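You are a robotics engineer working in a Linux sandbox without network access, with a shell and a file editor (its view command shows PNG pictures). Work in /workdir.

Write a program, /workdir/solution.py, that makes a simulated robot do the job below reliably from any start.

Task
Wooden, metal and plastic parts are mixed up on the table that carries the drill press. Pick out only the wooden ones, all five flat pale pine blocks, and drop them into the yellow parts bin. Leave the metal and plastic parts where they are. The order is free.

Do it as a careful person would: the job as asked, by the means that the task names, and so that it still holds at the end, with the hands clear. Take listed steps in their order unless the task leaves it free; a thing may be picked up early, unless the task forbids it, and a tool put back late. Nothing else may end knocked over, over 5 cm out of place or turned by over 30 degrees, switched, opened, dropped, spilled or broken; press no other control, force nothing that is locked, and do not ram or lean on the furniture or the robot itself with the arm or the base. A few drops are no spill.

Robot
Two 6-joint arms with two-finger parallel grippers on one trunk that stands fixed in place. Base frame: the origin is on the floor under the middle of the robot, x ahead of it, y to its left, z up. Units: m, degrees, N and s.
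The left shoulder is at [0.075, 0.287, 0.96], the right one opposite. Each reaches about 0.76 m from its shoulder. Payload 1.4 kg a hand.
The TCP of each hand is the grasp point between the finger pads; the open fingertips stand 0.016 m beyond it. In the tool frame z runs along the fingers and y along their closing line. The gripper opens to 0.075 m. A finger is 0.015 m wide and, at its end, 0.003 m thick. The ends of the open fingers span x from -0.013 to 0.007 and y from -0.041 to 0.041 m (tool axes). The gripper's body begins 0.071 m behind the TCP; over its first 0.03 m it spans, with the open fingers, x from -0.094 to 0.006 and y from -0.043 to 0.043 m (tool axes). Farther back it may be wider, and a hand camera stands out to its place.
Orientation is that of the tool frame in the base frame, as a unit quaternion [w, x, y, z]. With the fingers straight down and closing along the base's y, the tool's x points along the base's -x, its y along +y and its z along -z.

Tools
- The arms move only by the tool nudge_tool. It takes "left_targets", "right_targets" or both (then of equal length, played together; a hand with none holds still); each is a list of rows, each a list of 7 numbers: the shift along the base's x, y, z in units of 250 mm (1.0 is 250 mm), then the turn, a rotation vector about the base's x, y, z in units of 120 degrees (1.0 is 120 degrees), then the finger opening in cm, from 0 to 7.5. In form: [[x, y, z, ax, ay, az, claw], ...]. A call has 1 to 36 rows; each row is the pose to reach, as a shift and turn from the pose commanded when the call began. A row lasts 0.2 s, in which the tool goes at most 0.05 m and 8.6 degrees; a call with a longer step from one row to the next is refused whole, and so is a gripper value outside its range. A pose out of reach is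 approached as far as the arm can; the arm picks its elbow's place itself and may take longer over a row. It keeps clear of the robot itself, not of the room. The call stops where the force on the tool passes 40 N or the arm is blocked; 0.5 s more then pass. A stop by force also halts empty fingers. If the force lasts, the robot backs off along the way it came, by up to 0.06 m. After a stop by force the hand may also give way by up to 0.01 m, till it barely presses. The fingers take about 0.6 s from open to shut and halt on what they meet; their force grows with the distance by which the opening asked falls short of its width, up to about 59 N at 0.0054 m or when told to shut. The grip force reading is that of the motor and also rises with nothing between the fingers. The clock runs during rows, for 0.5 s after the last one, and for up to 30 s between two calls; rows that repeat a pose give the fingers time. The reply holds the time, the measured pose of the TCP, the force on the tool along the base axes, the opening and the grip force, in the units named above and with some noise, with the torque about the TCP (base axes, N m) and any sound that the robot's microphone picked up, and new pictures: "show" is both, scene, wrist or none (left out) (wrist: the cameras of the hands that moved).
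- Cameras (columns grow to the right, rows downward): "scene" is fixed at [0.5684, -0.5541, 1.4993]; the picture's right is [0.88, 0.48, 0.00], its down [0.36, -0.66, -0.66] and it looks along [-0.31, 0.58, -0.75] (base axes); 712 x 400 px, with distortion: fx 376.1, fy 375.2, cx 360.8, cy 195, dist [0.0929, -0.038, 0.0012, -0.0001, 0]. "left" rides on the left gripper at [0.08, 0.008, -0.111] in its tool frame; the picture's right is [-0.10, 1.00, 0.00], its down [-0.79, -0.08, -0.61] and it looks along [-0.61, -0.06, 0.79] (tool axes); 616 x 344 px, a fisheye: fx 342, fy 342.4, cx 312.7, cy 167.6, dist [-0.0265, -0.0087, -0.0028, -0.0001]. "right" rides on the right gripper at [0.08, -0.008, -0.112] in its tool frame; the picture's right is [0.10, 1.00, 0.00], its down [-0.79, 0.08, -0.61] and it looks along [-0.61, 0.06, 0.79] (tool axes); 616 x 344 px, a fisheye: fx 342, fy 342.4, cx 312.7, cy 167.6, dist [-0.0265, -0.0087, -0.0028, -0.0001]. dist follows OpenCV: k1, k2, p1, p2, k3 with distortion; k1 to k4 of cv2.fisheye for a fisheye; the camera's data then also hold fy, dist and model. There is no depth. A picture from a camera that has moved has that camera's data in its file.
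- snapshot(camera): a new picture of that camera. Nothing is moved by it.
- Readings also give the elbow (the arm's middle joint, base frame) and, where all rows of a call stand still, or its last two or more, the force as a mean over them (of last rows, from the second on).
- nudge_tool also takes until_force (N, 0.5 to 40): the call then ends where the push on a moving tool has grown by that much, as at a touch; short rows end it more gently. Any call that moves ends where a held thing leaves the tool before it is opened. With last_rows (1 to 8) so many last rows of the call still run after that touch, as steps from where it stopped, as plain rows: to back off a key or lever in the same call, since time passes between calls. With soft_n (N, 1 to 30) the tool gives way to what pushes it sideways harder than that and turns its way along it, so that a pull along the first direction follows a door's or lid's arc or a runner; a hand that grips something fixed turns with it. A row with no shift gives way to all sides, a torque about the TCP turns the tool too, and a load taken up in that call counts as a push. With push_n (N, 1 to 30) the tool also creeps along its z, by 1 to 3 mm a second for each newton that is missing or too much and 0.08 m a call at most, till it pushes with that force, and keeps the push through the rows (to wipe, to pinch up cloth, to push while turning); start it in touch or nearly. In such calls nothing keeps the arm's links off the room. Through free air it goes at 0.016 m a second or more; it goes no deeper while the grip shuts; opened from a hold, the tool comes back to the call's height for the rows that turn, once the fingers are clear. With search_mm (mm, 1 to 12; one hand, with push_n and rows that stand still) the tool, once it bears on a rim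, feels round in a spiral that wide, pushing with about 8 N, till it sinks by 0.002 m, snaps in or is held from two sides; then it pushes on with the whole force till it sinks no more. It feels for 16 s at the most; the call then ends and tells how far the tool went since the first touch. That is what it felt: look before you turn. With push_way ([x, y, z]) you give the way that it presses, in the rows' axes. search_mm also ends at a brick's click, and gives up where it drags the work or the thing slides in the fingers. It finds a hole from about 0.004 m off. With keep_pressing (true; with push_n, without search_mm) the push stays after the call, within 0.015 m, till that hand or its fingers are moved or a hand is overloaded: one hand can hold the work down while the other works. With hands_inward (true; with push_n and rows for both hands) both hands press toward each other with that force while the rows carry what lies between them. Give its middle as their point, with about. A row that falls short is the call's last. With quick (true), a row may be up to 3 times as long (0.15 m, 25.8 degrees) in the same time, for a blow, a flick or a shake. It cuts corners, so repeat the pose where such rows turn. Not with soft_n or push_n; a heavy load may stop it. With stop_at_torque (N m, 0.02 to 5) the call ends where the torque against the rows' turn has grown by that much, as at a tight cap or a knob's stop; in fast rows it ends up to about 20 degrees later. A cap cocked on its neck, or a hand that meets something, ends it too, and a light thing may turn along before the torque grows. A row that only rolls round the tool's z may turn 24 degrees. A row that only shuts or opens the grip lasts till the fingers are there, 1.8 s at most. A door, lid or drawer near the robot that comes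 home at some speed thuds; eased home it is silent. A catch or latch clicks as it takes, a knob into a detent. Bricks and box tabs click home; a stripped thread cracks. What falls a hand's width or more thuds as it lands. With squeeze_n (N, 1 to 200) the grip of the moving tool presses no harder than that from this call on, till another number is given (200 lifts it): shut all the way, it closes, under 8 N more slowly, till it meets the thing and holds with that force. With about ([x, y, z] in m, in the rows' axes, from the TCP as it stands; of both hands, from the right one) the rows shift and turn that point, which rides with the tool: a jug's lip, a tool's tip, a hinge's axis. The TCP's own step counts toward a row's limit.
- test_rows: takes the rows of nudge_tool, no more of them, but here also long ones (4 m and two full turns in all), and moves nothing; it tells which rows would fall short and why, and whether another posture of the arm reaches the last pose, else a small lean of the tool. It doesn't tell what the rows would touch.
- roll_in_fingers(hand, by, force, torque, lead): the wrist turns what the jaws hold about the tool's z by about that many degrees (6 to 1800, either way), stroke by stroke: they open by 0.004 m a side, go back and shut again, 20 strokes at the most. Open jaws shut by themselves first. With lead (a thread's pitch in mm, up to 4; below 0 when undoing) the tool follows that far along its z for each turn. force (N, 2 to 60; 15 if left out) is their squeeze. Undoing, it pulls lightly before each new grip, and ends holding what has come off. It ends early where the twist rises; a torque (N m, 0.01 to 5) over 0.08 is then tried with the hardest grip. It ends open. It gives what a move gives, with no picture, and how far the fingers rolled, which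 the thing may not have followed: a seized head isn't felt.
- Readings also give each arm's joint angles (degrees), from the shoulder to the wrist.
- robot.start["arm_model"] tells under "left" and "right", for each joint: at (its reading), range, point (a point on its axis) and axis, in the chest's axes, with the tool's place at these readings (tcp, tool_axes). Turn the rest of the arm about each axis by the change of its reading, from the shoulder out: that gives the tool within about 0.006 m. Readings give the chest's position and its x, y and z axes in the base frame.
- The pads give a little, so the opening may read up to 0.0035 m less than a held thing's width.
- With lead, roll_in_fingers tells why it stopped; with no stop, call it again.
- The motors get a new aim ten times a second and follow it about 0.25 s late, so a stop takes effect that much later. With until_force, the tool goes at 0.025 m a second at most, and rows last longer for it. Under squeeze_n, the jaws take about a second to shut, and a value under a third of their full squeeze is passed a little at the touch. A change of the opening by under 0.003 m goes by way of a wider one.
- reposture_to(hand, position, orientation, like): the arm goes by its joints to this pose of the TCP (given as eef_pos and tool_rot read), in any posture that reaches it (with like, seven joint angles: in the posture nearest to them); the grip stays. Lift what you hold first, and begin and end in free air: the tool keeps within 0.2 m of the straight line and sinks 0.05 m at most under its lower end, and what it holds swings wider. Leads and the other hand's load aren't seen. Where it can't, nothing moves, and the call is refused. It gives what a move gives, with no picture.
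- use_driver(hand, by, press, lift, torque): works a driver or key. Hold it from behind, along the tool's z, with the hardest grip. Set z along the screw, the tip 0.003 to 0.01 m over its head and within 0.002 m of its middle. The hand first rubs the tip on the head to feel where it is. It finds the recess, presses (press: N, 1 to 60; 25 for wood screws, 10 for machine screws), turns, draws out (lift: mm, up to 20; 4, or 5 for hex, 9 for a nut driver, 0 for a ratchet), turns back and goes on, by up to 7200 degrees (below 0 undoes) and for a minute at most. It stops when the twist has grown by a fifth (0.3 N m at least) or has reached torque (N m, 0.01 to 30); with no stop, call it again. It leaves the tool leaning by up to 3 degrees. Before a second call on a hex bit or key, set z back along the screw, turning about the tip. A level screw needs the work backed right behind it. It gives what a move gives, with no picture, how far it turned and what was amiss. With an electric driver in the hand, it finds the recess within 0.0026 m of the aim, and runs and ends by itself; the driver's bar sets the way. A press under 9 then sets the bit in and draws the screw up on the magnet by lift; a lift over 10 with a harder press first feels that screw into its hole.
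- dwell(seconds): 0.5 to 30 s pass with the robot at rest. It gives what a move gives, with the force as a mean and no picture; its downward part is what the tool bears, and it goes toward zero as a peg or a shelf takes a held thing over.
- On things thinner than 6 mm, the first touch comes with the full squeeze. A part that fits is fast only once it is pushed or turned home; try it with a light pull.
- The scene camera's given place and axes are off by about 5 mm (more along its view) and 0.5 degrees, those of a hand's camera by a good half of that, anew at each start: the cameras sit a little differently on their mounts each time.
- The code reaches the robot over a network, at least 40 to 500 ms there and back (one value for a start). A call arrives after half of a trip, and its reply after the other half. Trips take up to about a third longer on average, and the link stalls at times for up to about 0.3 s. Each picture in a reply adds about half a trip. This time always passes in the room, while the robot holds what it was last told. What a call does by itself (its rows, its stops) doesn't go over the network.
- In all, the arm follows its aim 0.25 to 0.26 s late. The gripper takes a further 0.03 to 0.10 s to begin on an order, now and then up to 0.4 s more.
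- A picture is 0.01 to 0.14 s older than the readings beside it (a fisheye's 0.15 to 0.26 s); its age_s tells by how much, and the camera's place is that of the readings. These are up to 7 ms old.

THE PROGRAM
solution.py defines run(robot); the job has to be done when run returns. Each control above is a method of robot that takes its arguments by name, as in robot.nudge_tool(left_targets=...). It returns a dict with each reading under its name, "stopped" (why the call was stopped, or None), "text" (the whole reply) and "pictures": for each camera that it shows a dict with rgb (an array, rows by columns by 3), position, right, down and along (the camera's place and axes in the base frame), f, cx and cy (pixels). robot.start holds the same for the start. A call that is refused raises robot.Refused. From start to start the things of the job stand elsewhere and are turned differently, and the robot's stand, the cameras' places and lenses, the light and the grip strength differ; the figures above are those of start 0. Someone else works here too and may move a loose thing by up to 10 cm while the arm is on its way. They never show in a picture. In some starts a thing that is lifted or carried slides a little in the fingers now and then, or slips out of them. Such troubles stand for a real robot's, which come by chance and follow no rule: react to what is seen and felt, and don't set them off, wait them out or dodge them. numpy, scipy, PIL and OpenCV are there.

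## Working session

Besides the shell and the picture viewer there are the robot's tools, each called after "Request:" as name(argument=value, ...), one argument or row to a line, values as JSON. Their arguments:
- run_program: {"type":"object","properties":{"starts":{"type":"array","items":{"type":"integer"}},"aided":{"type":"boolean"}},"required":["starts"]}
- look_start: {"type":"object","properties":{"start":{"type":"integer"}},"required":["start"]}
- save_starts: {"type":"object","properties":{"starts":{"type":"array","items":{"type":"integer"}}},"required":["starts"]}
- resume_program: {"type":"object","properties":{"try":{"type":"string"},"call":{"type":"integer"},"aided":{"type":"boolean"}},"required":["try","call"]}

Start 0 reads:
time: 0.0
left_eef_pos: [0.2599, 0.0837, 1.0294]
left_tool_rot: [0.004, 0.001, 1.0, -0.01]
left_contact_force: [0.3, 0.6, -0.1]
left_torque: [0.0, 0.01, -0.01]
left_width: 0.075
left_finger_force: 0.1
left_joint angles: [41.3, 12.1, 0.0, 79.8, 87.1, 89.4, 41.2]
left_elbow: [0.116, 0.25, 1.218]
right_eef_pos: [0.2961, -0.1528, 0.9819]
right_tool_rot: [0.001, -0.002, 1.0, 0.004]
right_contact_force: [0.3, -0.2, -1.3]
right_torque: [-0.01, -0.02, 0.0]
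right_width: 0.075
right_finger_force: 0.1
right_joint angles: [27.5, 9.3, 0.0, 94.1, 76.2, 89.6, 27.4]
right_elbow: [0.116, -0.2709, 1.221]
chest position: [-0.0001, -0.0001, 0.96]
chest axes: [[1.0, 0.0004, 0.0], [-0.0004, 1.0, 0.0], [0.0, 0.0, 1.0]]
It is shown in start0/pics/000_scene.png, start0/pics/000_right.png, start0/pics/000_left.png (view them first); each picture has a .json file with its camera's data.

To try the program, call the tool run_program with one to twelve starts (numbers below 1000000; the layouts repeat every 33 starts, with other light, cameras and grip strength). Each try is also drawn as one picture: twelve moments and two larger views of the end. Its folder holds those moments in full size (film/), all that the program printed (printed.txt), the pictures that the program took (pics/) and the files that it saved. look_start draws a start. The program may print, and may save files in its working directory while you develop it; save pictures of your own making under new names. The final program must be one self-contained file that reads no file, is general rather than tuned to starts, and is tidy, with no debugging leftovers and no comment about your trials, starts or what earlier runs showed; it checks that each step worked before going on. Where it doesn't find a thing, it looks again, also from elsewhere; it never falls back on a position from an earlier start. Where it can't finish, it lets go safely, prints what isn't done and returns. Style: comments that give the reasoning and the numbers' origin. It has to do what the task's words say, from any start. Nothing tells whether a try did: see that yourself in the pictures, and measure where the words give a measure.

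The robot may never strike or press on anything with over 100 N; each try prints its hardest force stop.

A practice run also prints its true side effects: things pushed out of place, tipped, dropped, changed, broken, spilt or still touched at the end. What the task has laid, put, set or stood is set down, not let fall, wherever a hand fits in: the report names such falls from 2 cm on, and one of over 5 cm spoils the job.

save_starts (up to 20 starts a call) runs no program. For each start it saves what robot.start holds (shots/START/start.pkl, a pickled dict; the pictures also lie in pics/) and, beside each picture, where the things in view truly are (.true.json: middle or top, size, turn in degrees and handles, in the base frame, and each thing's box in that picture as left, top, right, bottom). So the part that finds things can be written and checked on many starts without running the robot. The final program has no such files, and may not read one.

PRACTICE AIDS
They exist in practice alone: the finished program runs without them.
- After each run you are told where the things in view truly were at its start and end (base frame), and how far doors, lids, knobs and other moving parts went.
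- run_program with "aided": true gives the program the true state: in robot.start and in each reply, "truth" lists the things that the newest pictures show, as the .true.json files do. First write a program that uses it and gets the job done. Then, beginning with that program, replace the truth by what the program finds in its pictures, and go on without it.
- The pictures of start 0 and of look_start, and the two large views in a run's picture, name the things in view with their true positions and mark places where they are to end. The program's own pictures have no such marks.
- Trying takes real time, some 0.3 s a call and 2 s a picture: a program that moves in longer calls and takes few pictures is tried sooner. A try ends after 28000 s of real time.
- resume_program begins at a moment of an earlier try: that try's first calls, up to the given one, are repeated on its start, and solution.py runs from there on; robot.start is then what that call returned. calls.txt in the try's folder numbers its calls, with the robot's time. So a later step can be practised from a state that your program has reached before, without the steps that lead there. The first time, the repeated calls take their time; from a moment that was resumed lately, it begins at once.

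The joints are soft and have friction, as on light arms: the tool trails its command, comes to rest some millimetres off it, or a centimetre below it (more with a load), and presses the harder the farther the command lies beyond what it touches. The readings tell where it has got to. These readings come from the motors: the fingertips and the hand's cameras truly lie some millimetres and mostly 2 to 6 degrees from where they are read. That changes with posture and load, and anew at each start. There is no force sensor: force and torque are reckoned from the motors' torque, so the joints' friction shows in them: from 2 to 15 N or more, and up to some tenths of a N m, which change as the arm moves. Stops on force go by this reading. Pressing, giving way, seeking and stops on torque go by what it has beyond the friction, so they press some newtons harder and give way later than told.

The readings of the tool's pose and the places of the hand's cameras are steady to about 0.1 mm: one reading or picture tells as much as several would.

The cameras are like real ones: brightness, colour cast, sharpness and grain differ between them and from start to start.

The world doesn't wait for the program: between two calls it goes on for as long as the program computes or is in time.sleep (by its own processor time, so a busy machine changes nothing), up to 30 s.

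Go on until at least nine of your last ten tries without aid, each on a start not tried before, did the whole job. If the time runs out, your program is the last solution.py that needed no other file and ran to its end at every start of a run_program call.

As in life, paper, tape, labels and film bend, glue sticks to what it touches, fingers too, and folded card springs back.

```bash
cd /workdir; ls -laR . | head -50; cat start0/pics/*.json; nproc; free -g; python3 -V; pip list 2>/dev/null
```

```text
.:
total 16
drwxr-xr-x  4 agent agent 4096 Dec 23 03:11 .
drwxr-xr-x 22 root  root  4096 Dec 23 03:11 ..
drwxr-xr-x  2 agent agent 4096 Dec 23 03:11 pics
drwxr-xr-x  3 agent agent 4096 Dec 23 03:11 start0

./pics:
total 8
drwxr-xr-x 2 agent agent 4096 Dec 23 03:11 .
drwxr-xr-x 4 agent agent 4096 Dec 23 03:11 ..

./start0:
total 12
drwxr-xr-x 3 agent agent 4096 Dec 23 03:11 .
drwxr-xr-x 4 agent agent 4096 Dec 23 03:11 ..
drwxr-xr-x 2 agent agent 4096 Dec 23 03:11 pics

./start0/pics:
total 1056
drwxr-xr-x 2 agent agent   4096 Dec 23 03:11 .
drwxr-xr-x 3 agent agent   4096 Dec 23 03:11 ..
-rw-r--r-- 1 agent agent    278 Jan  1  1970 000_left.json
-rw-r--r-- 1 agent agent 321799 Jan  1  1970 000_left.png
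-rw-r--r-- 1 agent agent    277 Jan  1  1970 000_right.json
-rw-r--r-- 1 agent agent 276678 Jan  1  1970 000_right.png
-rw-r--r-- 1 agent agent    276 Jan  1  1970 000_scene.json
-rw-r--r-- 1 agent agent 455137 Jan  1  1970 000_scene.png
{"position": [0.1792, 0.094, 1.1404], "right": [0.0997, 0.9948, -0.0173], "down": [0.7834, -0.0677, 0.6178], "along": [0.6135, -0.0751, -0.7861], "f": 342.0, "cx": 312.7, "cy": 167.6, "fy": 342.4, "dist": [-0.0265, -0.0087, -0.0028, -0.0001], "model": "fisheye", "age_s": 0.199}{"position": [0.2163, -0.1623, 1.0925], "right": [-0.1008, 0.9949, 0.0094], "down": [0.7856, 0.0738, 0.6143], "along": [0.6104, 0.0693, -0.789], "f": 342.0, "cx": 312.7, "cy": 167.6, "fy": 342.4, "dist": [-0.0265, -0.0087, -0.0028, -0.0001], "model": "fisheye", "age_s": 0.179}{"position": [0.5684, -0.5541, 1.4993], "right": [0.8785, 0.4777, 0.0], "down": [0.3592, -0.6606, -0.6592], "along": [-0.3149, 0.5791, -0.7519], "f": 376.1, "cx": 360.8, "cy": 195.0, "fy": 375.2, "dist": [0.0929, -0.038, 0.0012, -0.0001, 0], "model": "radial", "age_s": 0.054}2
               total        used        free      shared  buff/cache   available
Mem:               3           0           3           0           0           3
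Swap:              0           0           0
Python 3.13.15
```

View /workdir/start0/pics/000_scene.png

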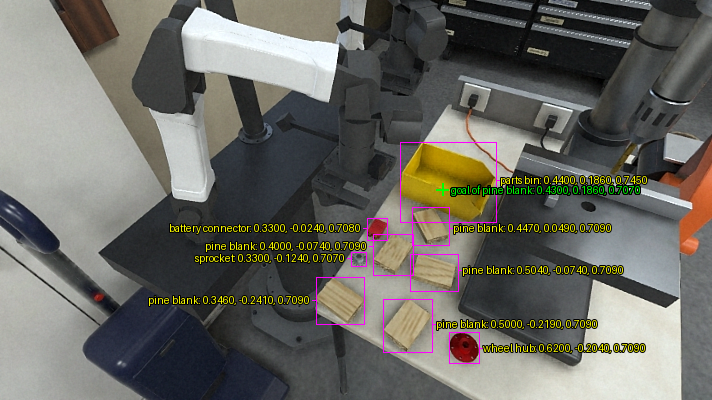

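View /workdir/start0/pics/000_right.png

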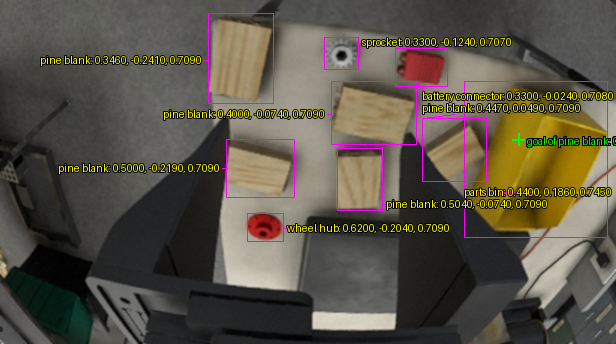

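View /workdir/start0/pics/000_left.png

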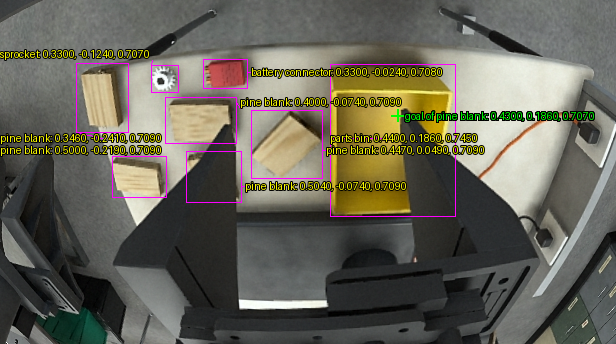

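Request:
save_starts(
  starts=[0,1,2,3,4,5,6,7,8,9,10,11,12,13,14,15,16,17,18,19],
)

```text
shots/0: start.pkl, pics/000_scene.true.json, pics/000_right.true.json, pics/000_left.true.json
shots/1: start.pkl, pics/000_scene.true.json, pics/000_right.true.json, pics/000_left.true.json
shots/2: start.pkl, pics/000_scene.true.json, pics/000_right.true.json, pics/000_left.true.json
shots/3: start.pkl, pics/000_scene.true.json, pics/000_right.true.json, pics/000_left.true.json
shots/4: start.pkl, pics/000_scene.true.json, pics/000_right.true.json, pics/000_left.true.json
shots/5: start.pkl, pics/000_scene.true.json, pics/000_right.true.json, pics/000_left.true.json
shots/6: start.pkl, pics/000_scene.true.json, pics/000_right.true.json, pics/000_left.true.json
shots/7: start.pkl, pics/000_scene.true.json, pics/000_right.true.json, pics/000_left.true.json
shots/8: start.pkl, pics/000_scene.true.json, pics/000_right.true.json, pics/000_left.true.json
shots/9: start.pkl, pics/000_scene.true.json, pics/000_right.true.json, pics/000_left.true.json
shots/10: start.pkl, pics/000_scene.true.json, pics/000_right.true.json, pics/000_left.true.json
shots/11: start.pkl, pics/000_scene.true.json, pics/000_right.true.json, pics/000_left.true.json
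shots/12: start.pkl, pics/000_scene.true.json, pics/000_right.true.json, pics/000_left.true.json
shots/13: start.pkl, pics/000_scene.true.json, pics/000_right.true.json, pics/000_left.true.json
shots/14: start.pkl, pics/000_scene.true.json, pics/000_right.true.json, pics/000_left.true.json
shots/15: start.pkl, pics/000_scene.true.json, pics/000_right.true.json, pics/000_left.true.json
shots/16: start.pkl, pics/000_scene.true.json, pics/000_right.true.json, pics/000_left.true.json
shots/17: start.pkl, pics/000_scene.true.json, pics/000_right.true.json, pics/000_left.true.json
shots/18: start.pkl, pics/000_scene.true.json, pics/000_right.true.json, pics/000_left.true.json
shots/19: start.pkl, pics/000_scene.true.json, pics/000_right.true.json, pics/000_left.true.json
```

```bash
cd /workdir; ls -R shots/0; cat shots/0/pics/000_scene.true.json; echo; python3 -c "
import pickle, numpy as np
s=pickle.load(open('shots/0/start.pkl','rb'))
for k,v in s.items():
    if k=='pictures':
        for c,p in v.items():
            print(c,{a:(b.shape if hasattr(b,'shape') and b.size>10 else b) for a,b in p.items()})
    else: print(k,repr(v))
import cv2, scipy; print(cv2.__version__, scipy.__version__, np.__version__)
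"; python3 -c "import matplotlib; print(matplotlib.__version__)"; python3 -c "import sklearn"; python3 -c "import torch"; which gcc
```

```text
shots/0:
pics
start.pkl

shots/0/pics:
000_left.json
000_left.png
000_left.true.json
000_right.json
000_right.png
000_right.true.json
000_scene.json
000_scene.png
000_scene.true.json
{"time_s": 0.0, "things": [{"name": "pine blank", "centre": [0.346, -0.241, 0.709], "size": [0.09, 0.06, 0.019], "yaw": 172.0, "tilt": 0, "foot_top_z": [0.7, 0.719], "box": [316, 277, 364, 324]}, {"name": "parts bin", "centre": [0.44, 0.186, 0.745], "size": [0.14, 0.22, 0.09], "yaw": 90.0, "tilt": 0, "foot_top_z": [0.7, 0.79], "box": [400, 142, 496, 222]}, {"name": "pine blank", "centre": [0.447, 0.049, 0.709], "size": [0.09, 0.06, 0.019], "yaw": -44.0, "tilt": 0, "foot_top_z": [0.7, 0.719], "box": [412, 207, 449, 245]}, {"name": "pine blank", "centre": [0.4, -0.074, 0.709], "size": [0.09, 0.06, 0.019], "yaw": 85.0, "tilt": 0, "foot_top_z": [0.7, 0.719], "box": [373, 234, 413, 275]}, {"name": "pine blank", "centre": [0.5, -0.219, 0.709], "size": [0.09, 0.06, 0.019], "yaw": 79.0, "tilt": 0, "foot_top_z": [0.7, 0.719], "box": [383, 299, 432, 352]}, {"name": "pine blank", "centre": [0.504, -0.074, 0.709], "size": [0.09, 0.06, 0.019], "yaw": 9.0, "tilt": 0, "foot_top_z": [0.7, 0.719], "box": [410, 254, 458, 291]}, {"name": "sprocket", "centre": [0.33, -0.124, 0.707], "size": [0.038, 0.038, 0.014], "yaw": 90.0, "tilt": 0, "foot_top_z": [0.7, 0.714], "box": [351, 252, 366, 266]}, {"name": "battery connector", "centre": [0.33, -0.024, 0.708], "size": [0.048, 0.036, 0.016], "yaw": 90.0, "tilt": 0, "foot_top_z": [0.7, 0.716], "box": [367, 218, 387, 240]}, {"name": "wheel hub", "centre": [0.62, -0.204, 0.709], "size": [0.058, 0.058, 0.018], "yaw": 90.0, "tilt":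 0, "foot_top_z": [0.7, 0.718], "box": [449, 332, 479, 363]}]}
stopped None
text 'time: 0.0\nleft_eef_pos: [0.2599, 0.0837, 1.0294]\nleft_tool_rot: [0.004, 0.001, 1.0, -0.01]\nleft_contact_force: [0.3, 0.6, -0.1]\nleft_torque: [0.0, 0.01, -0.01]\nleft_width: 0.075\nleft_finger_force: 0.1\nleft_joint angles: [41.3, 12.1, 0.0, 79.8, 87.1, 89.4, 41.2]\nleft_elbow: [0.116, 0.25, 1.218]\nright_eef_pos: [0.2961, -0.1528, 0.9819]\nright_tool_rot: [0.001, -0.002, 1.0, 0.004]\nright_contact_force: [0.3, -0.2, -1.3]\nright_torque: [-0.01, -0.02, 0.0]\nright_width: 0.075\nright_finger_force: 0.1\nright_joint angles: [27.5, 9.3, 0.0, 94.1, 76.2, 89.6, 27.4]\nright_elbow: [0.116, -0.2709, 1.221]\nchest position: [-0.0001, -0.0001, 0.96]\nchest axes: [[1.0, 0.0004, 0.0], [-0.0004, 1.0, 0.0], [0.0, 0.0, 1.0]]'
time 0.0
left_eef_pos [0.2599, 0.0837, 1.0294]
left_tool_rot [0.004, 0.001, 1.0, -0.01]
left_contact_force [0.3, 0.6, -0.1]
left_torque [0.0, 0.01, -0.01]
left_width 0.075
left_finger_force 0.1
left_joint angles [41.3, 12.1, 0.0, 79.8, 87.1, 89.4, 41.2]
left_elbow [0.116, 0.25, 1.218]
right_eef_pos [0.2961, -0.1528, 0.9819]
right_tool_rot [0.001, -0.002, 1.0, 0.004]
right_contact_force [0.3, -0.2, -1.3]
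right_torque [-0.01, -0.02, 0.0]
right_width 0.075
right_finger_force 0.1
right_joint angles [27.5, 9.3, 0.0, 94.1, 76.2, 89.6, 27.4]
right_elbow [0.116, -0.2709, 1.221]
chest position [-0.0001, -0.0001, 0.96]
chest axes [[1.0, 0.0004, 0.0], [-0.0004, 1.0, 0.0], [0.0, 0.0, 1.0]]
scene {'position': array([ 0.5684, -0.5541,  1.4993]), 'right': array([0.8785, 0.4777, 0.    ]), 'down': array([ 0.3592, -0.6606, -0.6592]), 'along': array([-0.3149,  0.5791, -0.7519]), 'f': 376.1, 'cx': 360.8, 'cy': 195.0, 'fy': 375.2, 'dist': array([ 0.0929, -0.038 ,  0.0012, -0.0001,  0.    ]), 'model': 'radial', 'age_s': 0.054, 'rgb': (400, 712, 3)}
right {'position': array([ 0.2163, -0.1623,  1.0925]), 'right': array([-0.1008,  0.9949,  0.0094]), 'down': array([0.7856, 0.0738, 0.6143]), 'along': array([ 0.6104,  0.0693, -0.789 ]), 'f': 342.0, 'cx': 312.7, 'cy': 167.6, 'fy': 342.4, 'dist': array([-0.0265, -0.0087, -0.0028, -0.0001]), 'model': 'fisheye', 'age_s': 0.179, 'rgb': (344, 616, 3)}
left {'position': array([0.1792, 0.094 , 1.1404]), 'right': array([ 0.0997,  0.9948, -0.0173]), 'down': array([ 0.7834, -0.0677,  0.6178]), 'along': array([ 0.6135, -0.0751, -0.7861]), 'f': 342.0, 'cx': 312.7, 'cy': 167.6, 'fy': 342.4, 'dist': array([-0.0265, -0.0087, -0.0028, -0.0001]), 'model': 'fisheye', 'age_s': 0.199, 'rgb': (344, 616, 3)}
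arm_model {'left': {'at': [41.32, 12.1, 0.0, 79.82, 87.12, 89.44, 41.17], 'range': [[-148.0, 173.0], [-88.0, 118.0], [0.0, 0.0], [2.0, 175.0], [-88.0, 88.0], [2.0, 178.0], [-118.0, 118.0]], 'point': [[0.06, 0.3, -0.0409], [0.075, 0.2868, 0.0], [0.075, 0.2868, 0.0], [0.1166, 0.2502, 0.2581], [0.302, 0.0872, 0.3099], [0.3326, 0.0604, 0.2366], [0.3031, 0.0858, 0.2006]], 'axis': [[0.0, 0.0, -1.0], [0.6603, 0.751, 0.0], [0.0, 0.0, 0.0], [0.6603, 0.751, 0.0], [0.6603, 0.751, 0.0], [0.7509, -0.6602, 0.0168], [-0.0062, 0.0184, 0.9998]], 'slides': [False, False, False, False, False, False, False], 'tcp': [0.2599, 0.0835, 0.0694], 'tool_axes': [[-1.0, 0.0027, -0.0062], [0.0028, 0.9998, -0.0184], [0.0062, -0.0184, -0.9998]]}, 'right': {'at': [27.53, 9.28, 0.0, 94.1, 76.24, 89.59, 27.39], 'range': [[-148.0, 173.0], [-88.0, 118.0], [0.0, 0.0], [2.0, 175.0], [-88.0, 88.0], [2.0, 178.0], [-118.0, 118.0]], 'point': [[0.06, -0.3, -0.0409], [0.0777, -0.2907, 0.0], [0.0777, -0.2907, 0.0], [0.1155, -0.271, 0.2605], [0.3392, -0.1545, 0.2622], [0.3746, -0.136, 0.1885], [0.3397, -0.1539, 0.1529]], 'axis': [[0.0, 0.0, 1.0], [-0.4622, 0.8868, 0.0], [0.0, 0.0, 0.0], [-0.4622, 0.8868, 0.0], [-0.4622, 0.8868, 0.0], [-0.8867, -0.4622, -0.0066], [0.0026, 0.0093, -1.0]], 'slides': [False, False, False, False, False, False, False], 'tcp': [0.296, -0.1528, 0.0218], 'tool_axes': [[-1.0, -0.0026, -0.0026], [-0.0026, 1.0, 0.0093], [0.0026, 0.0093, -1.0]]}}
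4.12.0 1.16.1 2.3.5Traceback (most recent call last):
  File "<string>", line 1, in <module>
    import matplotlib; print(matplotlib.__version__)
    ^^^^^^^^^^^^^^^^^
ModuleNotFoundError: No module named 'matplotlib'
Traceback (most recent call last):
  File "<string>", line 1, in <module>
    import sklearn
ModuleNotFoundError: No module named 'sklearn'
Traceback (most recent call last):
  File "<string>", line 1, in <module>
    import torch
ModuleNotFoundError: No module named 'torch'
which: no gcc in (/usr/local/sbin:/usr/local/bin:/usr/sbin:/usr/bin:/sbin:/bin)
```

```bash
cd /workdir; python3 -c "
import pickle, numpy as np, json
for i in range(20):
    s=pickle.load(open(f'shots/{i}/start.pkl','rb'))
    print(i,s['left_eef_pos'],s['right_eef_pos'],s['chest position'],s['pictures']['scene']['position'],s['pictures']['scene']['along'],s['pictures']['scene']['f'], s['pictures']['left']['f'])
    th={}
    for c in ['scene','left','right']:
        for t in json.load(open(f'shots/{i}/pics/000_{c}.true.json'))['things']:
            th.setdefault((t['name'],tuple(t['centre'])),[t,''])[1]+=c[0]
    for k in sorted(th):
        t,c=th[k]
        print('    ',t['name'],t['centre'],t['size'],t['yaw'],t['tilt'],t['foot_top_z'],c)
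" | head -130
python3 -c "
import cv2, numpy as np
for j in range(0,20,4):
    ims=[cv2.imread(f'shots/{i}/pics/000_scene.png') for i in range(j,j+4)]
    print([m.shape for m in ims])
for j in range(0,18,6):
    ims=[cv2.imread(f'shots/{i}/pics/000_scene.png') for i in range(j,j+6)]
    cv2.imwrite(f'pics/m{j}.png',np.vstack([np.hstack(ims[k:k+2]) for k in (0,2,4)]))
"
```

```text
0 [0.2599, 0.0837, 1.0294] [0.2961, -0.1528, 0.9819] [-0.0001, -0.0001, 0.96] [ 0.5684 -0.5541  1.4993] [-0.3149  0.5791 -0.7519] 376.1 342.0
     battery connector [0.33, -0.024, 0.708] [0.048, 0.036, 0.016] 90.0 0 [0.7, 0.716] slr
     parts bin [0.44, 0.186, 0.745] [0.14, 0.22, 0.09] 90.0 0 [0.7, 0.79] slr
     pine blank [0.346, -0.241, 0.709] [0.09, 0.06, 0.019] 172.0 0 [0.7, 0.719] slr
     pine blank [0.4, -0.074, 0.709] [0.09, 0.06, 0.019] 85.0 0 [0.7, 0.719] slr
     pine blank [0.447, 0.049, 0.709] [0.09, 0.06, 0.019] -44.0 0 [0.7, 0.719] slr
     pine blank [0.5, -0.219, 0.709] [0.09, 0.06, 0.019] 79.0 0 [0.7, 0.719] slr
     pine blank [0.504, -0.074, 0.709] [0.09, 0.06, 0.019] 9.0 0 [0.7, 0.719] slr
     sprocket [0.33, -0.124, 0.707] [0.038, 0.038, 0.014] 90.0 0 [0.7, 0.714] slr
     wheel hub [0.62, -0.204, 0.709] [0.058, 0.058, 0.018] 90.0 0 [0.7, 0.718] slr
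1 [0.268, 0.0546, 0.9819] [0.2927, -0.1598, 0.9814] [-0.0002, -0.0, 0.9601] [0.3693 0.4814 1.5867] [ 0.0261 -0.5481 -0.836 ] 533.3 342.0
     battery connector [0.38, -0.027, 0.708] [0.048, 0.036, 0.016] 90.0 0 [0.7, 0.716] slr
     parts bin [0.496, 0.161, 0.745] [0.14, 0.22, 0.09] -85.0 0 [0.7, 0.79] slr
     pine blank [0.39, -0.192, 0.709] [0.09, 0.06, 0.019] 5.0 0 [0.7, 0.719] slr
     pine blank [0.45, -0.077, 0.709] [0.09, 0.06, 0.019] 85.0 0 [0.7, 0.719] slr
     pine blank [0.45, 0.023, 0.709] [0.09, 0.06, 0.019] 93.0 0 [0.7, 0.719] slr
     pine blank [0.535, -0.084, 0.709] [0.09, 0.06, 0.019] -89.0 0 [0.7, 0.719] slr
     pine blank [0.552, -0.203, 0.709] [0.09, 0.06, 0.019] 71.0 0 [0.7, 0.719] slr
     sprocket [0.38, -0.127, 0.707] [0.038, 0.038, 0.014] 90.0 0 [0.7, 0.714] slr
2 [0.2631, 0.0685, 0.9816] [0.3085, -0.2445, 1.0013] [-0.0002, -0.0001, 0.9599] [ 0.6484 -0.4213  1.5277] [-0.3897  0.416  -0.8216] 442.0 342.0
     battery connector [0.33, -0.07, 0.708] [0.048, 0.036, 0.016] 90.0 0 [0.7, 0.716] slr
     parts bin [0.44, 0.14, 0.745] [0.14, 0.22, 0.09] 90.0 0 [0.7, 0.79] slr
     pine blank [0.357, -0.263, 0.709] [0.09, 0.06, 0.019] 24.0 0 [0.7, 0.719] slr
     pine blank [0.4, -0.12, 0.709] [0.09, 0.06, 0.019] 85.0 0 [0.7, 0.719] slr
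     pine blank [0.429, 0.001, 0.709] [0.09, 0.06, 0.019] 93.0 0 [0.7, 0.719] slr
     pine blank [0.488, -0.19, 0.709] [0.09, 0.06, 0.019] -96.0 0 [0.7, 0.719] slr
     pine blank [0.533, -0.071, 0.709] [0.09, 0.06, 0.019] 66.0 0 [0.7, 0.719] slr
     sprocket [0.33, -0.17, 0.707] [0.038, 0.038, 0.014] 90.0 0 [0.7, 0.714] slr
     wheel hub [0.62, -0.25, 0.709] [0.058, 0.058, 0.018] 90.0 0 [0.7, 0.718] slr
3 [0.2713, 0.0389, 0.9821] [0.3109, -0.2426, 0.9813] [-0.0002, 0.0001, 0.9602] [0.595  0.4766 1.4462] [-0.3967 -0.5892 -0.7039] 536.7 342.0
     battery connector [0.28, -0.079, 0.708] [0.048, 0.036, 0.016] 90.0 0 [0.7, 0.716] slr
[(400, 712, 3), (400, 712, 3), (400, 712, 3), (400, 712, 3)]
[(400, 712, 3), (400, 712, 3), (400, 712, 3), (400, 712, 3)]
[(400, 712, 3), (400, 712, 3), (400, 712, 3), (400, 712, 3)]
[(400, 712, 3), (400, 712, 3), (400, 712, 3), (400, 712, 3)]
[(400, 712, 3), (400, 712, 3), (400, 712, 3), (400, 712, 3)]Traceback (most recent call last):
  File "<string>", line 12, in <module>
    print('    ',t['name'],t['centre'],t['size'],t['yaw'],t['tilt'],t['foot_top_z'],c)
                                       ~^^^^^^^^
KeyError: 'size'
```

```bash
cd /workdir; python3 -c "
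import pickle, numpy as np, json
for i in range(3,20):
    s=pickle.load(open(f'shots/{i}/start.pkl','rb'))
    print(i,s['left_eef_pos'],s['right_eef_pos'],s['pictures']['scene']['position'],s['pictures']['scene']['f'], s['pictures']['left']['f'])
    th={}
    for c in ['scene','left','right']:
        for t in json.load(open(f'shots/{i}/pics/000_{c}.true.json'))['things']:
            if 'size' not in t: print('   ??',t); continue
            th.setdefault((t['name'],tuple(t['centre'])),[t,''])[1]+=c[0]
    print('    '+' | '.join(f\"{th[k][0]['name'][:7]} {th[k][0]['centre']} {th[k][0]['yaw']:.0f} {th[k][1]}\" for k in sorted(th)))
" 
```

```text
3 [0.2713, 0.0389, 0.9821] [0.3109, -0.2426, 0.9813] [0.595  0.4766 1.4462] 536.7 342.0
   ?? {'name': 'drill bit', 'centre': [0.65, -0.09, 1.209], 'moves': 'turns', 'axis': [0.0, 0.0, -1.0], 'pivot': [0.65, -0.09, 1.2], 'now': 0.0, 'shut_open': [0.0, 360.0]}
   ?? {'name': 'drill bit', 'centre': [0.65, -0.09, 1.209], 'moves': 'turns', 'axis': [0.0, 0.0, -1.0], 'pivot': [0.65, -0.09, 1.2], 'now': 0.0, 'shut_open': [0.0, 360.0], 'box': [227, 480, 253, 516]}
   ?? {'name': 'drill bit', 'centre': [0.65, -0.09, 1.209], 'moves': 'turns', 'axis': [0.0, 0.0, -1.0], 'pivot': [0.65, -0.09, 1.2], 'now': 0.0, 'shut_open': [0.0, 360.0], 'box': [394, 450, 482, 528]}
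    battery [0.28, -0.079, 0.708] 90 slr | parts b [0.39, 0.131, 0.745] 90 slr | pine bl [0.329, 0.015, 0.709] 0 slr | pine bl [0.35, -0.129, 0.709] 85 slr | pine bl [0.426, -0.277, 0.709] -95 slr | pine bl [0.456, -0.129, 0.709] -167 slr | pine bl [0.457, -0.018, 0.709] -76 slr | sprocke [0.28, -0.179, 0.707] 90 slr | wheel h [0.57, -0.259, 0.709] 90 slr
4 [0.2676, 0.0564, 0.9817] [0.3299, -0.2151, 0.9813] [0.6133 0.5647 1.3517] 536.7 342.0
   ?? {'name': 'drill bit', 'centre': [0.65, -0.09, 1.209], 'moves': 'turns', 'axis': [0.0, 0.0, -1.0], 'pivot': [0.65, -0.09, 1.2], 'now': 0.0, 'shut_open': [0.0, 360.0]}
   ?? {'name': 'drill bit', 'centre': [0.65, -0.09, 1.209], 'moves': 'turns', 'axis': [0.0, 0.0, -1.0], 'pivot': [0.65, -0.09, 1.2], 'now': 0.0, 'shut_open': [0.0, 360.0], 'box': [188, 456, 232, 507]}
   ?? {'name': 'drill bit', 'centre': [0.65, -0.09, 1.209], 'moves': 'turns', 'axis': [0.0, 0.0, -1.0], 'pivot': [0.65, -0.09, 1.2], 'now': 0.0, 'shut_open': [0.0, 360.0]}
    battery [0.304, -0.1, 0.708] 90 slr | parts b [0.414, 0.11, 0.745] 90 slr | pine bl [0.359, -0.005, 0.709] -3 slr | pine bl [0.374, -0.15, 0.709] 85 slr | pine bl [0.475, -0.289, 0.709] 14 slr | pine bl [0.476, -0.08, 0.709] 40 slr | pine bl [0.484, -0.2, 0.709] 180 slr | sprocke [0.304, -0.2, 0.707] 90 slr | wheel h [0.594, -0.28, 0.709] 90 slr
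5 [0.2639, 0.0656, 0.9818] [0.2986, -0.142, 0.982] [0.5959 0.5156 1.4832] 536.7 342.0
    battery [0.33, -0.03, 0.708] 90 slr | parts b [0.44, 0.18, 0.745] 90 slr | pine bl [0.386, -0.223, 0.709] -126 slr | pine bl [0.4, -0.08, 0.709] 85 slr | pine bl [0.4, 0.02, 0.709] 93 slr | pine bl [0.491, -0.015, 0.709] -110 slr | pine bl [0.516, -0.183, 0.709] 50 slr | sprocke [0.33, -0.13, 0.707] 90 slr | wheel h [0.62, -0.21, 0.709] 90 slr
6 [0.271, 0.0418, 0.9821] [0.2934, -0.2634, 0.9811] [ 0.6118 -0.4163  1.5822] 364.6 342.0
    battery [0.28, -0.076, 0.708] 90 slr | parts b [0.373, 0.122, 0.745] 101 slr | pine bl [0.327, -0.271, 0.709] 110 slr | pine bl [0.35, -0.126, 0.709] 85 slr | pine bl [0.35, -0.026, 0.709] 93 slr | pine bl [0.458, -0.071, 0.709] 159 slr | pine bl [0.468, -0.24, 0.709] 23 slr | sprocke [0.28, -0.176, 0.707] 90 slr | wheel h [0.57, -0.256, 0.709] 90 slr
7 [0.2698, 0.045, 0.9819] [0.2948, -0.2618, 1.0041] [0.3627 0.6438 1.3763] 536.7 342.0
   ?? {'name': 'drill bit', 'centre': [0.65, -0.09, 1.209], 'moves': 'turns', 'axis': [0.0, 0.0, -1.0], 'pivot': [0.65, -0.09, 1.2], 'now': 0.0, 'shut_open': [0.0, 360.0], 'box': [79, -14, 94, 17]}
   ?? {'name': 'drill bit', 'centre': [0.65, -0.09, 1.209], 'moves': 'turns', 'axis': [0.0, 0.0, -1.0], 'pivot': [0.65, -0.09, 1.2], 'now': 0.0, 'shut_open': [0.0, 360.0], 'box': [200, 457, 252, 517]}
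   ?? {'name': 'drill bit', 'centre': [0.65, -0.09, 1.209], 'moves': 'turns', 'axis': [0.0, 0.0, -1.0], 'pivot': [0.65, -0.09, 1.2], 'now': 0.0, 'shut_open': [0.0, 360.0], 'box': [391, 445, 483, 529]}
    battery [0.28, -0.127, 0.708] 90 slr | parts b [0.398, 0.106, 0.745] -53 slr | pine bl [0.318, -0.292, 0.709] -180 slr | pine bl [0.35, -0.177, 0.709] 85 slr | pine bl [0.35, -0.077, 0.709] 93 slr | pine bl [0.462, -0.135, 0.709] -3 slr | pine bl [0.467, -0.252, 0.709] 151 slr | sprocke [0.28, -0.227, 0.707] 90 slr | wheel h [0.57, -0.307, 0.709] 90 slr
8 [0.2575, 0.094, 1.0059] [0.3249, -0.2237, 0.9814] [0.4634 0.6968 1.3855] 536.7 342.0
   ?? {'name': 'drill bit', 'centre': [0.65, -0.04, 1.209], 'moves': 'turns', 'axis': [0.0, 0.0, -1.0], 'pivot': [0.65, -0.04, 1.2], 'now': 0.0, 'shut_open': [0.0, 360.0], 'box': [-18, -16, 28, 68]}
   ?? {'name': 'drill bit', 'centre': [0.65, -0.04, 1.209], 'moves': 'turns', 'axis': [0.0, 0.0, -1.0], 'pivot': [0.65, -0.04, 1.2], 'now': 0.0, 'shut_open': [0.0, 360.0], 'box': [222, 485, 241, 503]}
   ?? {'name': 'drill bit', 'centre': [0.65, -0.04, 1.209], 'moves': 'turns', 'axis': [0.0, 0.0, -1.0], 'pivot': [0.65, -0.04, 1.2], 'now': 0.0, 'shut_open': [0.0, 360.0], 'box': [414, 450, 501, 525]}
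    battery [0.28, -0.03, 0.708] 90 slr | parts b [0.346, 0.191, 0.745] -80 slr | pine bl [0.297, -0.227, 0.709] 11 slr | pine bl [0.35, 0.02, 0.709] 93 slr | pine bl [0.381, -0.108, 0.709] -82 slr | pine bl [0.458, 0.034, 0.709] -120 slr | pine bl [0.462, -0.222, 0.709] 19 slr | sprocke [0.28, -0.13, 0.707] 90 slr | wheel h [0.57, -0.21, 0.709] 90 slr
9 [0.2671, 0.0595, 0.9817] [0.3125, -0.2397, 1.032] [ 0.6869 -0.4066  1.5642] 446.2 342.0
    battery [0.33, -0.124, 0.708] 90 slr | parts b [0.41, 0.083, 0.745] -88 slr | pine bl [0.4, -0.274, 0.709] 90 slr | pine bl [0.4, -0.174, 0.709] 85 slr | pine bl [0.4, -0.074, 0.709] 93 slr | pine bl [0.483, -0.088, 0.709] 97 slr | pine bl [0.523, -0.233, 0.709] -71 slr | sprocke [0.33, -0.224, 0.707] 90 slr
10 [0.2728, 0.0222, 0.9823] [0.2788, -0.1828, 1.0052] [ 0.46   -0.7828  1.3285] 409.2 342.0
    battery [0.33, -0.126, 0.708] 90 slr | parts b [0.421, 0.09, 0.745] -87 slr | pine bl [0.389, -0.032, 0.709] -2 slr | pine bl [0.4, -0.276, 0.709] 90 slr | pine bl [0.426, -0.155, 0.709] 59 slr | pine bl [0.504, -0.291, 0.709] 77 slr | pine bl [0.535, -0.089, 0.709] 69 slr | sprocke [0.33, -0.226, 0.707] 90 slr
11 [0.2616, 0.0744, 0.9814] [0.3586, -0.2191, 0.9817] [ 0.7717 -1.2625  1.7918] 536.7 342.0
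   ?? {'name': 'drill bit', 'centre': [0.7, -0.04, 1.209], 'moves': 'turns', 'axis': [0.0, 0.0, -1.0], 'pivot': [0.7, -0.04, 1.2], 'now': 0.0, 'shut_open': [0.0, 360.0], 'box': [497, 94, 519, 146]}
   ?? {'name': 'drill bit', 'centre': [0.7, -0.04, 1.209], 'moves': 'turns', 'axis': [0.0, 0.0, -1.0], 'pivot': [0.7, -0.04, 1.2], 'now': 0.0, 'shut_open': [0.0, 360.0]}
   ?? {'name': 'drill bit', 'centre': [0.7, -0.04, 1.209], 'moves': 'turns', 'axis': [0.0, 0.0, -1.0], 'pivot': [0.7, -0.04, 1.2], 'now': 0.0, 'shut_open': [0.0, 360.0], 'box': [392, 462, 469, 528]}
    battery [0.357, -0.05, 0.708] 90 slr | parts b [0.428, 0.155, 0.745] 97 slr | pine bl [0.417, -0.248, 0.709] 166 slr | pine bl [0.427, -0.1, 0.709] 85 slr | pine bl [0.427, 0.0, 0.709] 93 slr | pine bl [0.527, -0.013, 0.709] 163 slr | pine bl [0.533, -0.207, 0.709] -130 slr | sprocke [0.357, -0.15, 0.707] 90 slr | wheel h [0.647, -0.23, 0.709] 90 slr
12 [0.2703, 0.045, 0.9824] [0.3176, -0.2307, 0.9811] [0.4534 0.5121 1.5323] 518.2 342.0
    battery [0.33, -0.078, 0.708] 90 slr | parts b [0.451, 0.16, 0.745] 79 slr | pine bl [0.375, 0.004, 0.709] -167 slr | pine bl [0.4, -0.128, 0.709] 85 slr | pine bl [0.433, -0.235, 0.709] 168 slr | pine bl [0.51, -0.039, 0.709] 123 slr | pine bl [0.549, -0.162, 0.709] 124 slr | sprocke [0.33, -0.178, 0.707] 90 slr | wheel h [0.62, -0.258, 0.709] 90 slr
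13 [0.2641, 0.0724, 1.021] [0.2956, -0.1503, 0.9807] [0.6118 0.4643 1.5083] 536.7 342.0
    battery [0.33, -0.074, 0.708] 90 slr | parts b [0.439, 0.175, 0.745] 70 slr | pine bl [0.4, -0.224, 0.709] 90 slr | pine bl [0.4, -0.124, 0.709] 85 slr | pine bl [0.418, -0.011, 0.709] 98 slr | pine bl [0.497, -0.181, 0.709] 178 slr | pine bl [0.526, -0.028, 0.709] -118 slr | sprocke [0.33, -0.174, 0.707] 90 slr | wheel h [0.62, -0.254, 0.709] 90 slr
14 [0.2629, 0.0774, 1.0193] [0.3039, -0.1469, 1.0073] [ 0.5063 -0.4918  1.5642] 383.9 342.0
    battery [0.33, -0.028, 0.708] 90 slr | parts b [0.44, 0.182, 0.745] 90 slr | pine bl [0.384, 0.059, 0.709] -168 slr | pine bl [0.4, -0.078, 0.709] 85 slr | pine bl [0.472, -0.227, 0.709] -36 slr | pine bl [0.501, -0.032, 0.709] -142 slr | pine bl [0.51, -0.128, 0.709] -180 slr | sprocke [0.33, -0.128, 0.707] 90 slr | wheel h [0.62, -0.208, 0.709] 90 slr
15 [0.3037, 0.1418, 0.9812] [0.2897, -0.1654, 1.0195] [ 0.5108 -1.0155  1.4505] 536.7 342.0
    battery [0.38, -0.035, 0.708] 90 slr | parts b [0.49, 0.175, 0.745] 90 slr | pine bl [0.4, -0.247, 0.709] 8 slr | pine bl [0.408, 0.044, 0.709] -178 slr | pine bl [0.45, -0.085, 0.709] 85 slr | pine bl [0.558, 0.022, 0.709] -162 slr | pine bl [0.575, -0.119, 0.709] 69 slr | sprocke [0.38, -0.135, 0.707] 90 slr
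16 [0.3161, 0.1029, 0.9822] [0.3029, -0.1384, 1.0101] [ 0.7353 -0.3221  1.5279] 406.3 342.0
    battery [0.38, -0.026, 0.708] 90 slr | parts b [0.49, 0.184, 0.745] 90 slr | pine bl [0.391, 0.051, 0.709] -14 slr | pine bl [0.45, -0.076, 0.709] 85 slr | pine bl [0.459, -0.187, 0.709] 102 slr | pine bl [0.556, -0.096, 0.709] 103 slr | pine bl [0.563, 0.051, 0.709] 174 slr | sprocke [0.38, -0.126, 0.707] 90 slr
17 [0.2627, 0.0621, 0.9822] [0.3315, -0.2125, 0.9814] [0.7497 0.5522 1.3541] 536.7 342.0
    battery [0.33, -0.072, 0.708] 90 slr | parts b [0.398, 0.161, 0.745] 80 slr | pine bl [0.344, 0.01, 0.709] -20 slr | pine bl [0.4, -0.222, 0.709] 90 slr | pine bl [0.4, -0.122, 0.709] 85 slr | pine bl [0.49, -0.229, 0.709] -103 slr | pine bl [0.509, -0.013, 0.709] -176 slr | sprocke [0.33, -0.172, 0.707] 90 slr | wheel h [0.62, -0.252, 0.709] 90 slr
18 [0.2723, 0.0274, 0.9825] [0.316, -0.2353, 0.9813] [ 0.5957 -0.6312  1.4733] 378.2 342.0
    battery [0.33, -0.087, 0.708] 90 slr | parts b [0.443, 0.112, 0.745] 84 slr | pine bl [0.38, -0.29, 0.709] 9 slr | pine bl [0.4, -0.037, 0.709] 93 slr | pine bl [0.415, -0.17, 0.709] -86 slr | pine bl [0.511, -0.036, 0.709] -36 slr | pine bl [0.545, -0.265, 0.709] 88 slr | sprocke [0.33, -0.187, 0.707] 90 slr | wheel h [0.62, -0.267, 0.709] 90 slr
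19 [0.2686, 0.0533, 0.9822] [0.2952, -0.1553, 0.9816] [ 0.8084 -0.4976  1.3632] 407.0 342.0
    battery [0.33, -0.072, 0.708] 90 slr | parts b [0.408, 0.167, 0.745] -81 slr | pine bl [0.346, 0.024, 0.709] 3 slr | pine bl [0.388, -0.25, 0.709] -8 slr | pine bl [0.458, -0.134, 0.709] -91 slr | pine bl [0.519, 0.022, 0.709] -163 slr | pine bl [0.538, -0.17, 0.709] -88 slr | sprocke [0.33, -0.172, 0.707] 90 slr | wheel h [0.62, -0.252, 0.709] 90 slr
```

View /workdir/pics/m0.png

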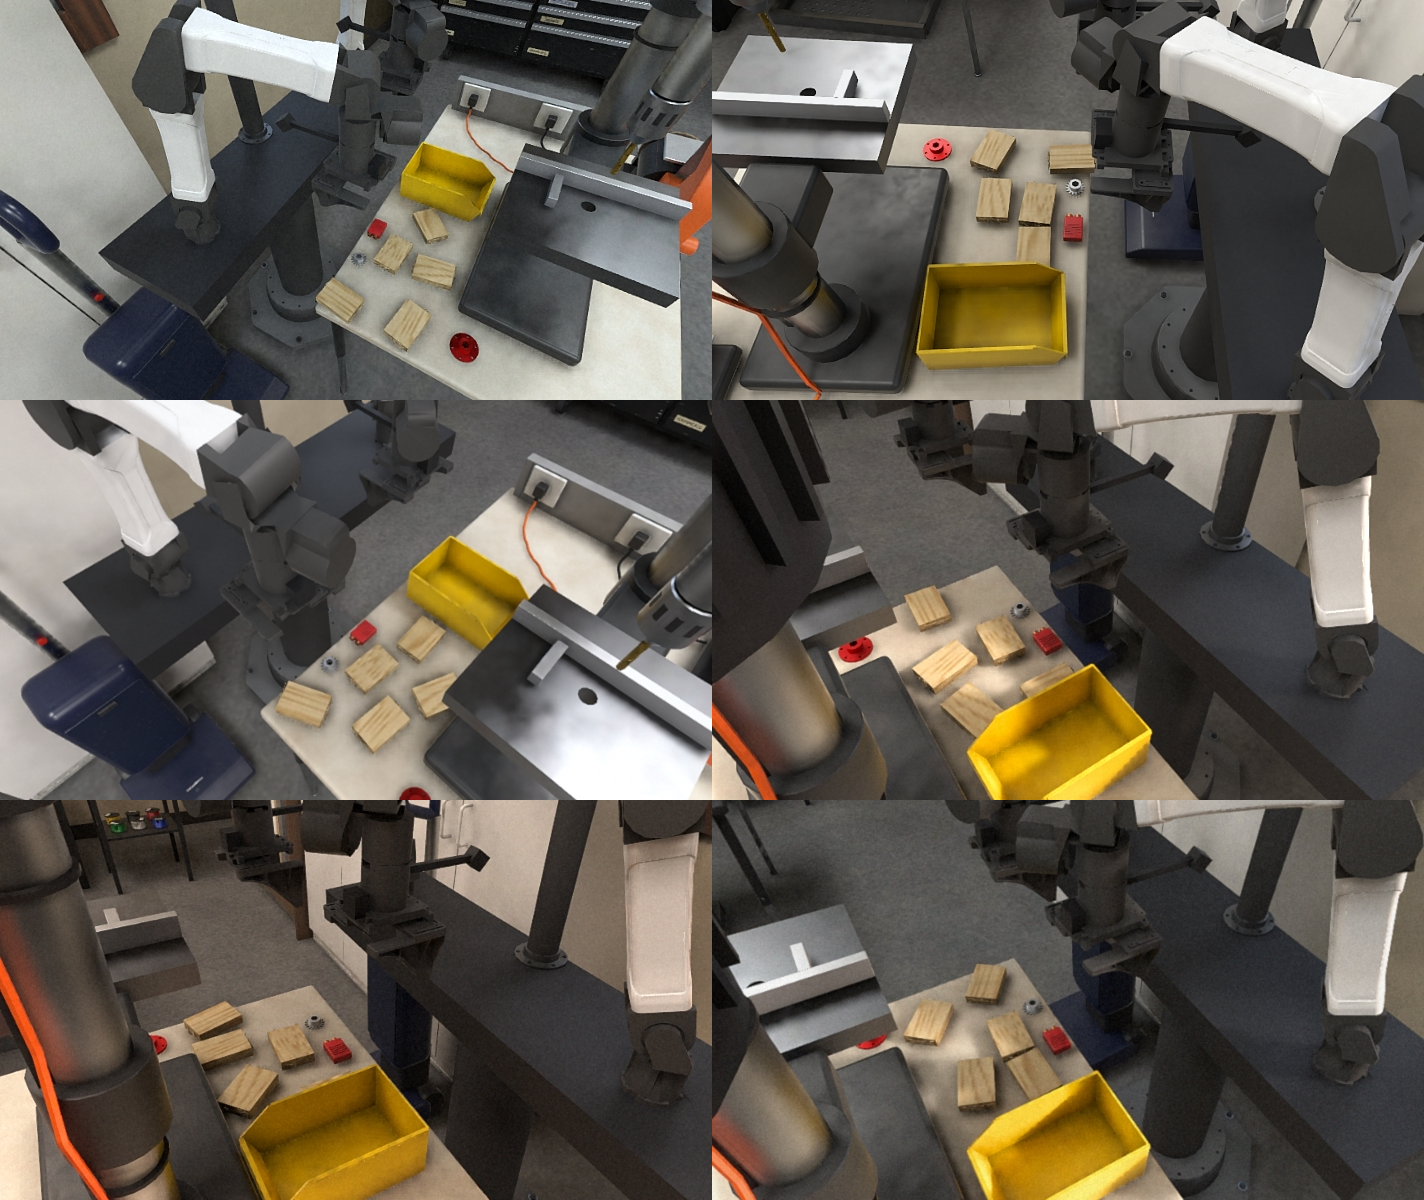

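View /workdir/pics/m6.png

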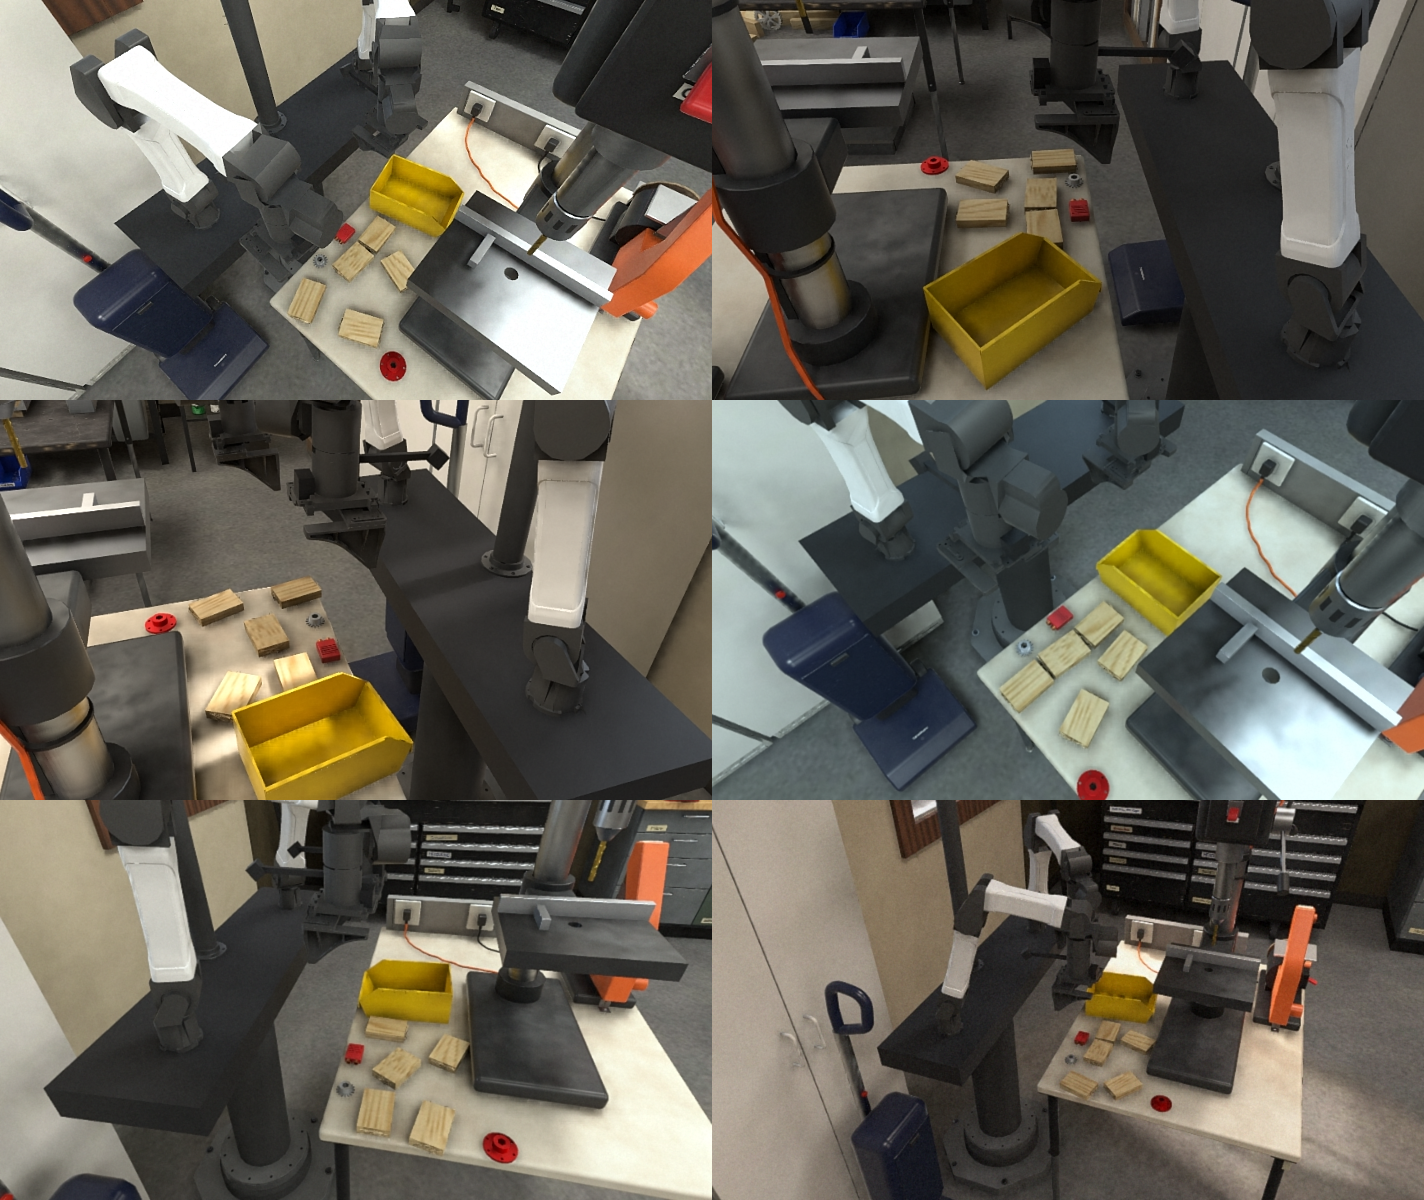

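```bash
cd /workdir; python3 -c "
import cv2, numpy as np
for j in range(0,20,4):
    ims=[np.hstack([cv2.imread(f'shots/{i}/pics/000_{c}.png') for c in ('right','left')]) for i in range(j,j+4)]
    cv2.imwrite(f'pics/w{j}.png',np.vstack(ims))
"
```

```text
(no output)
```

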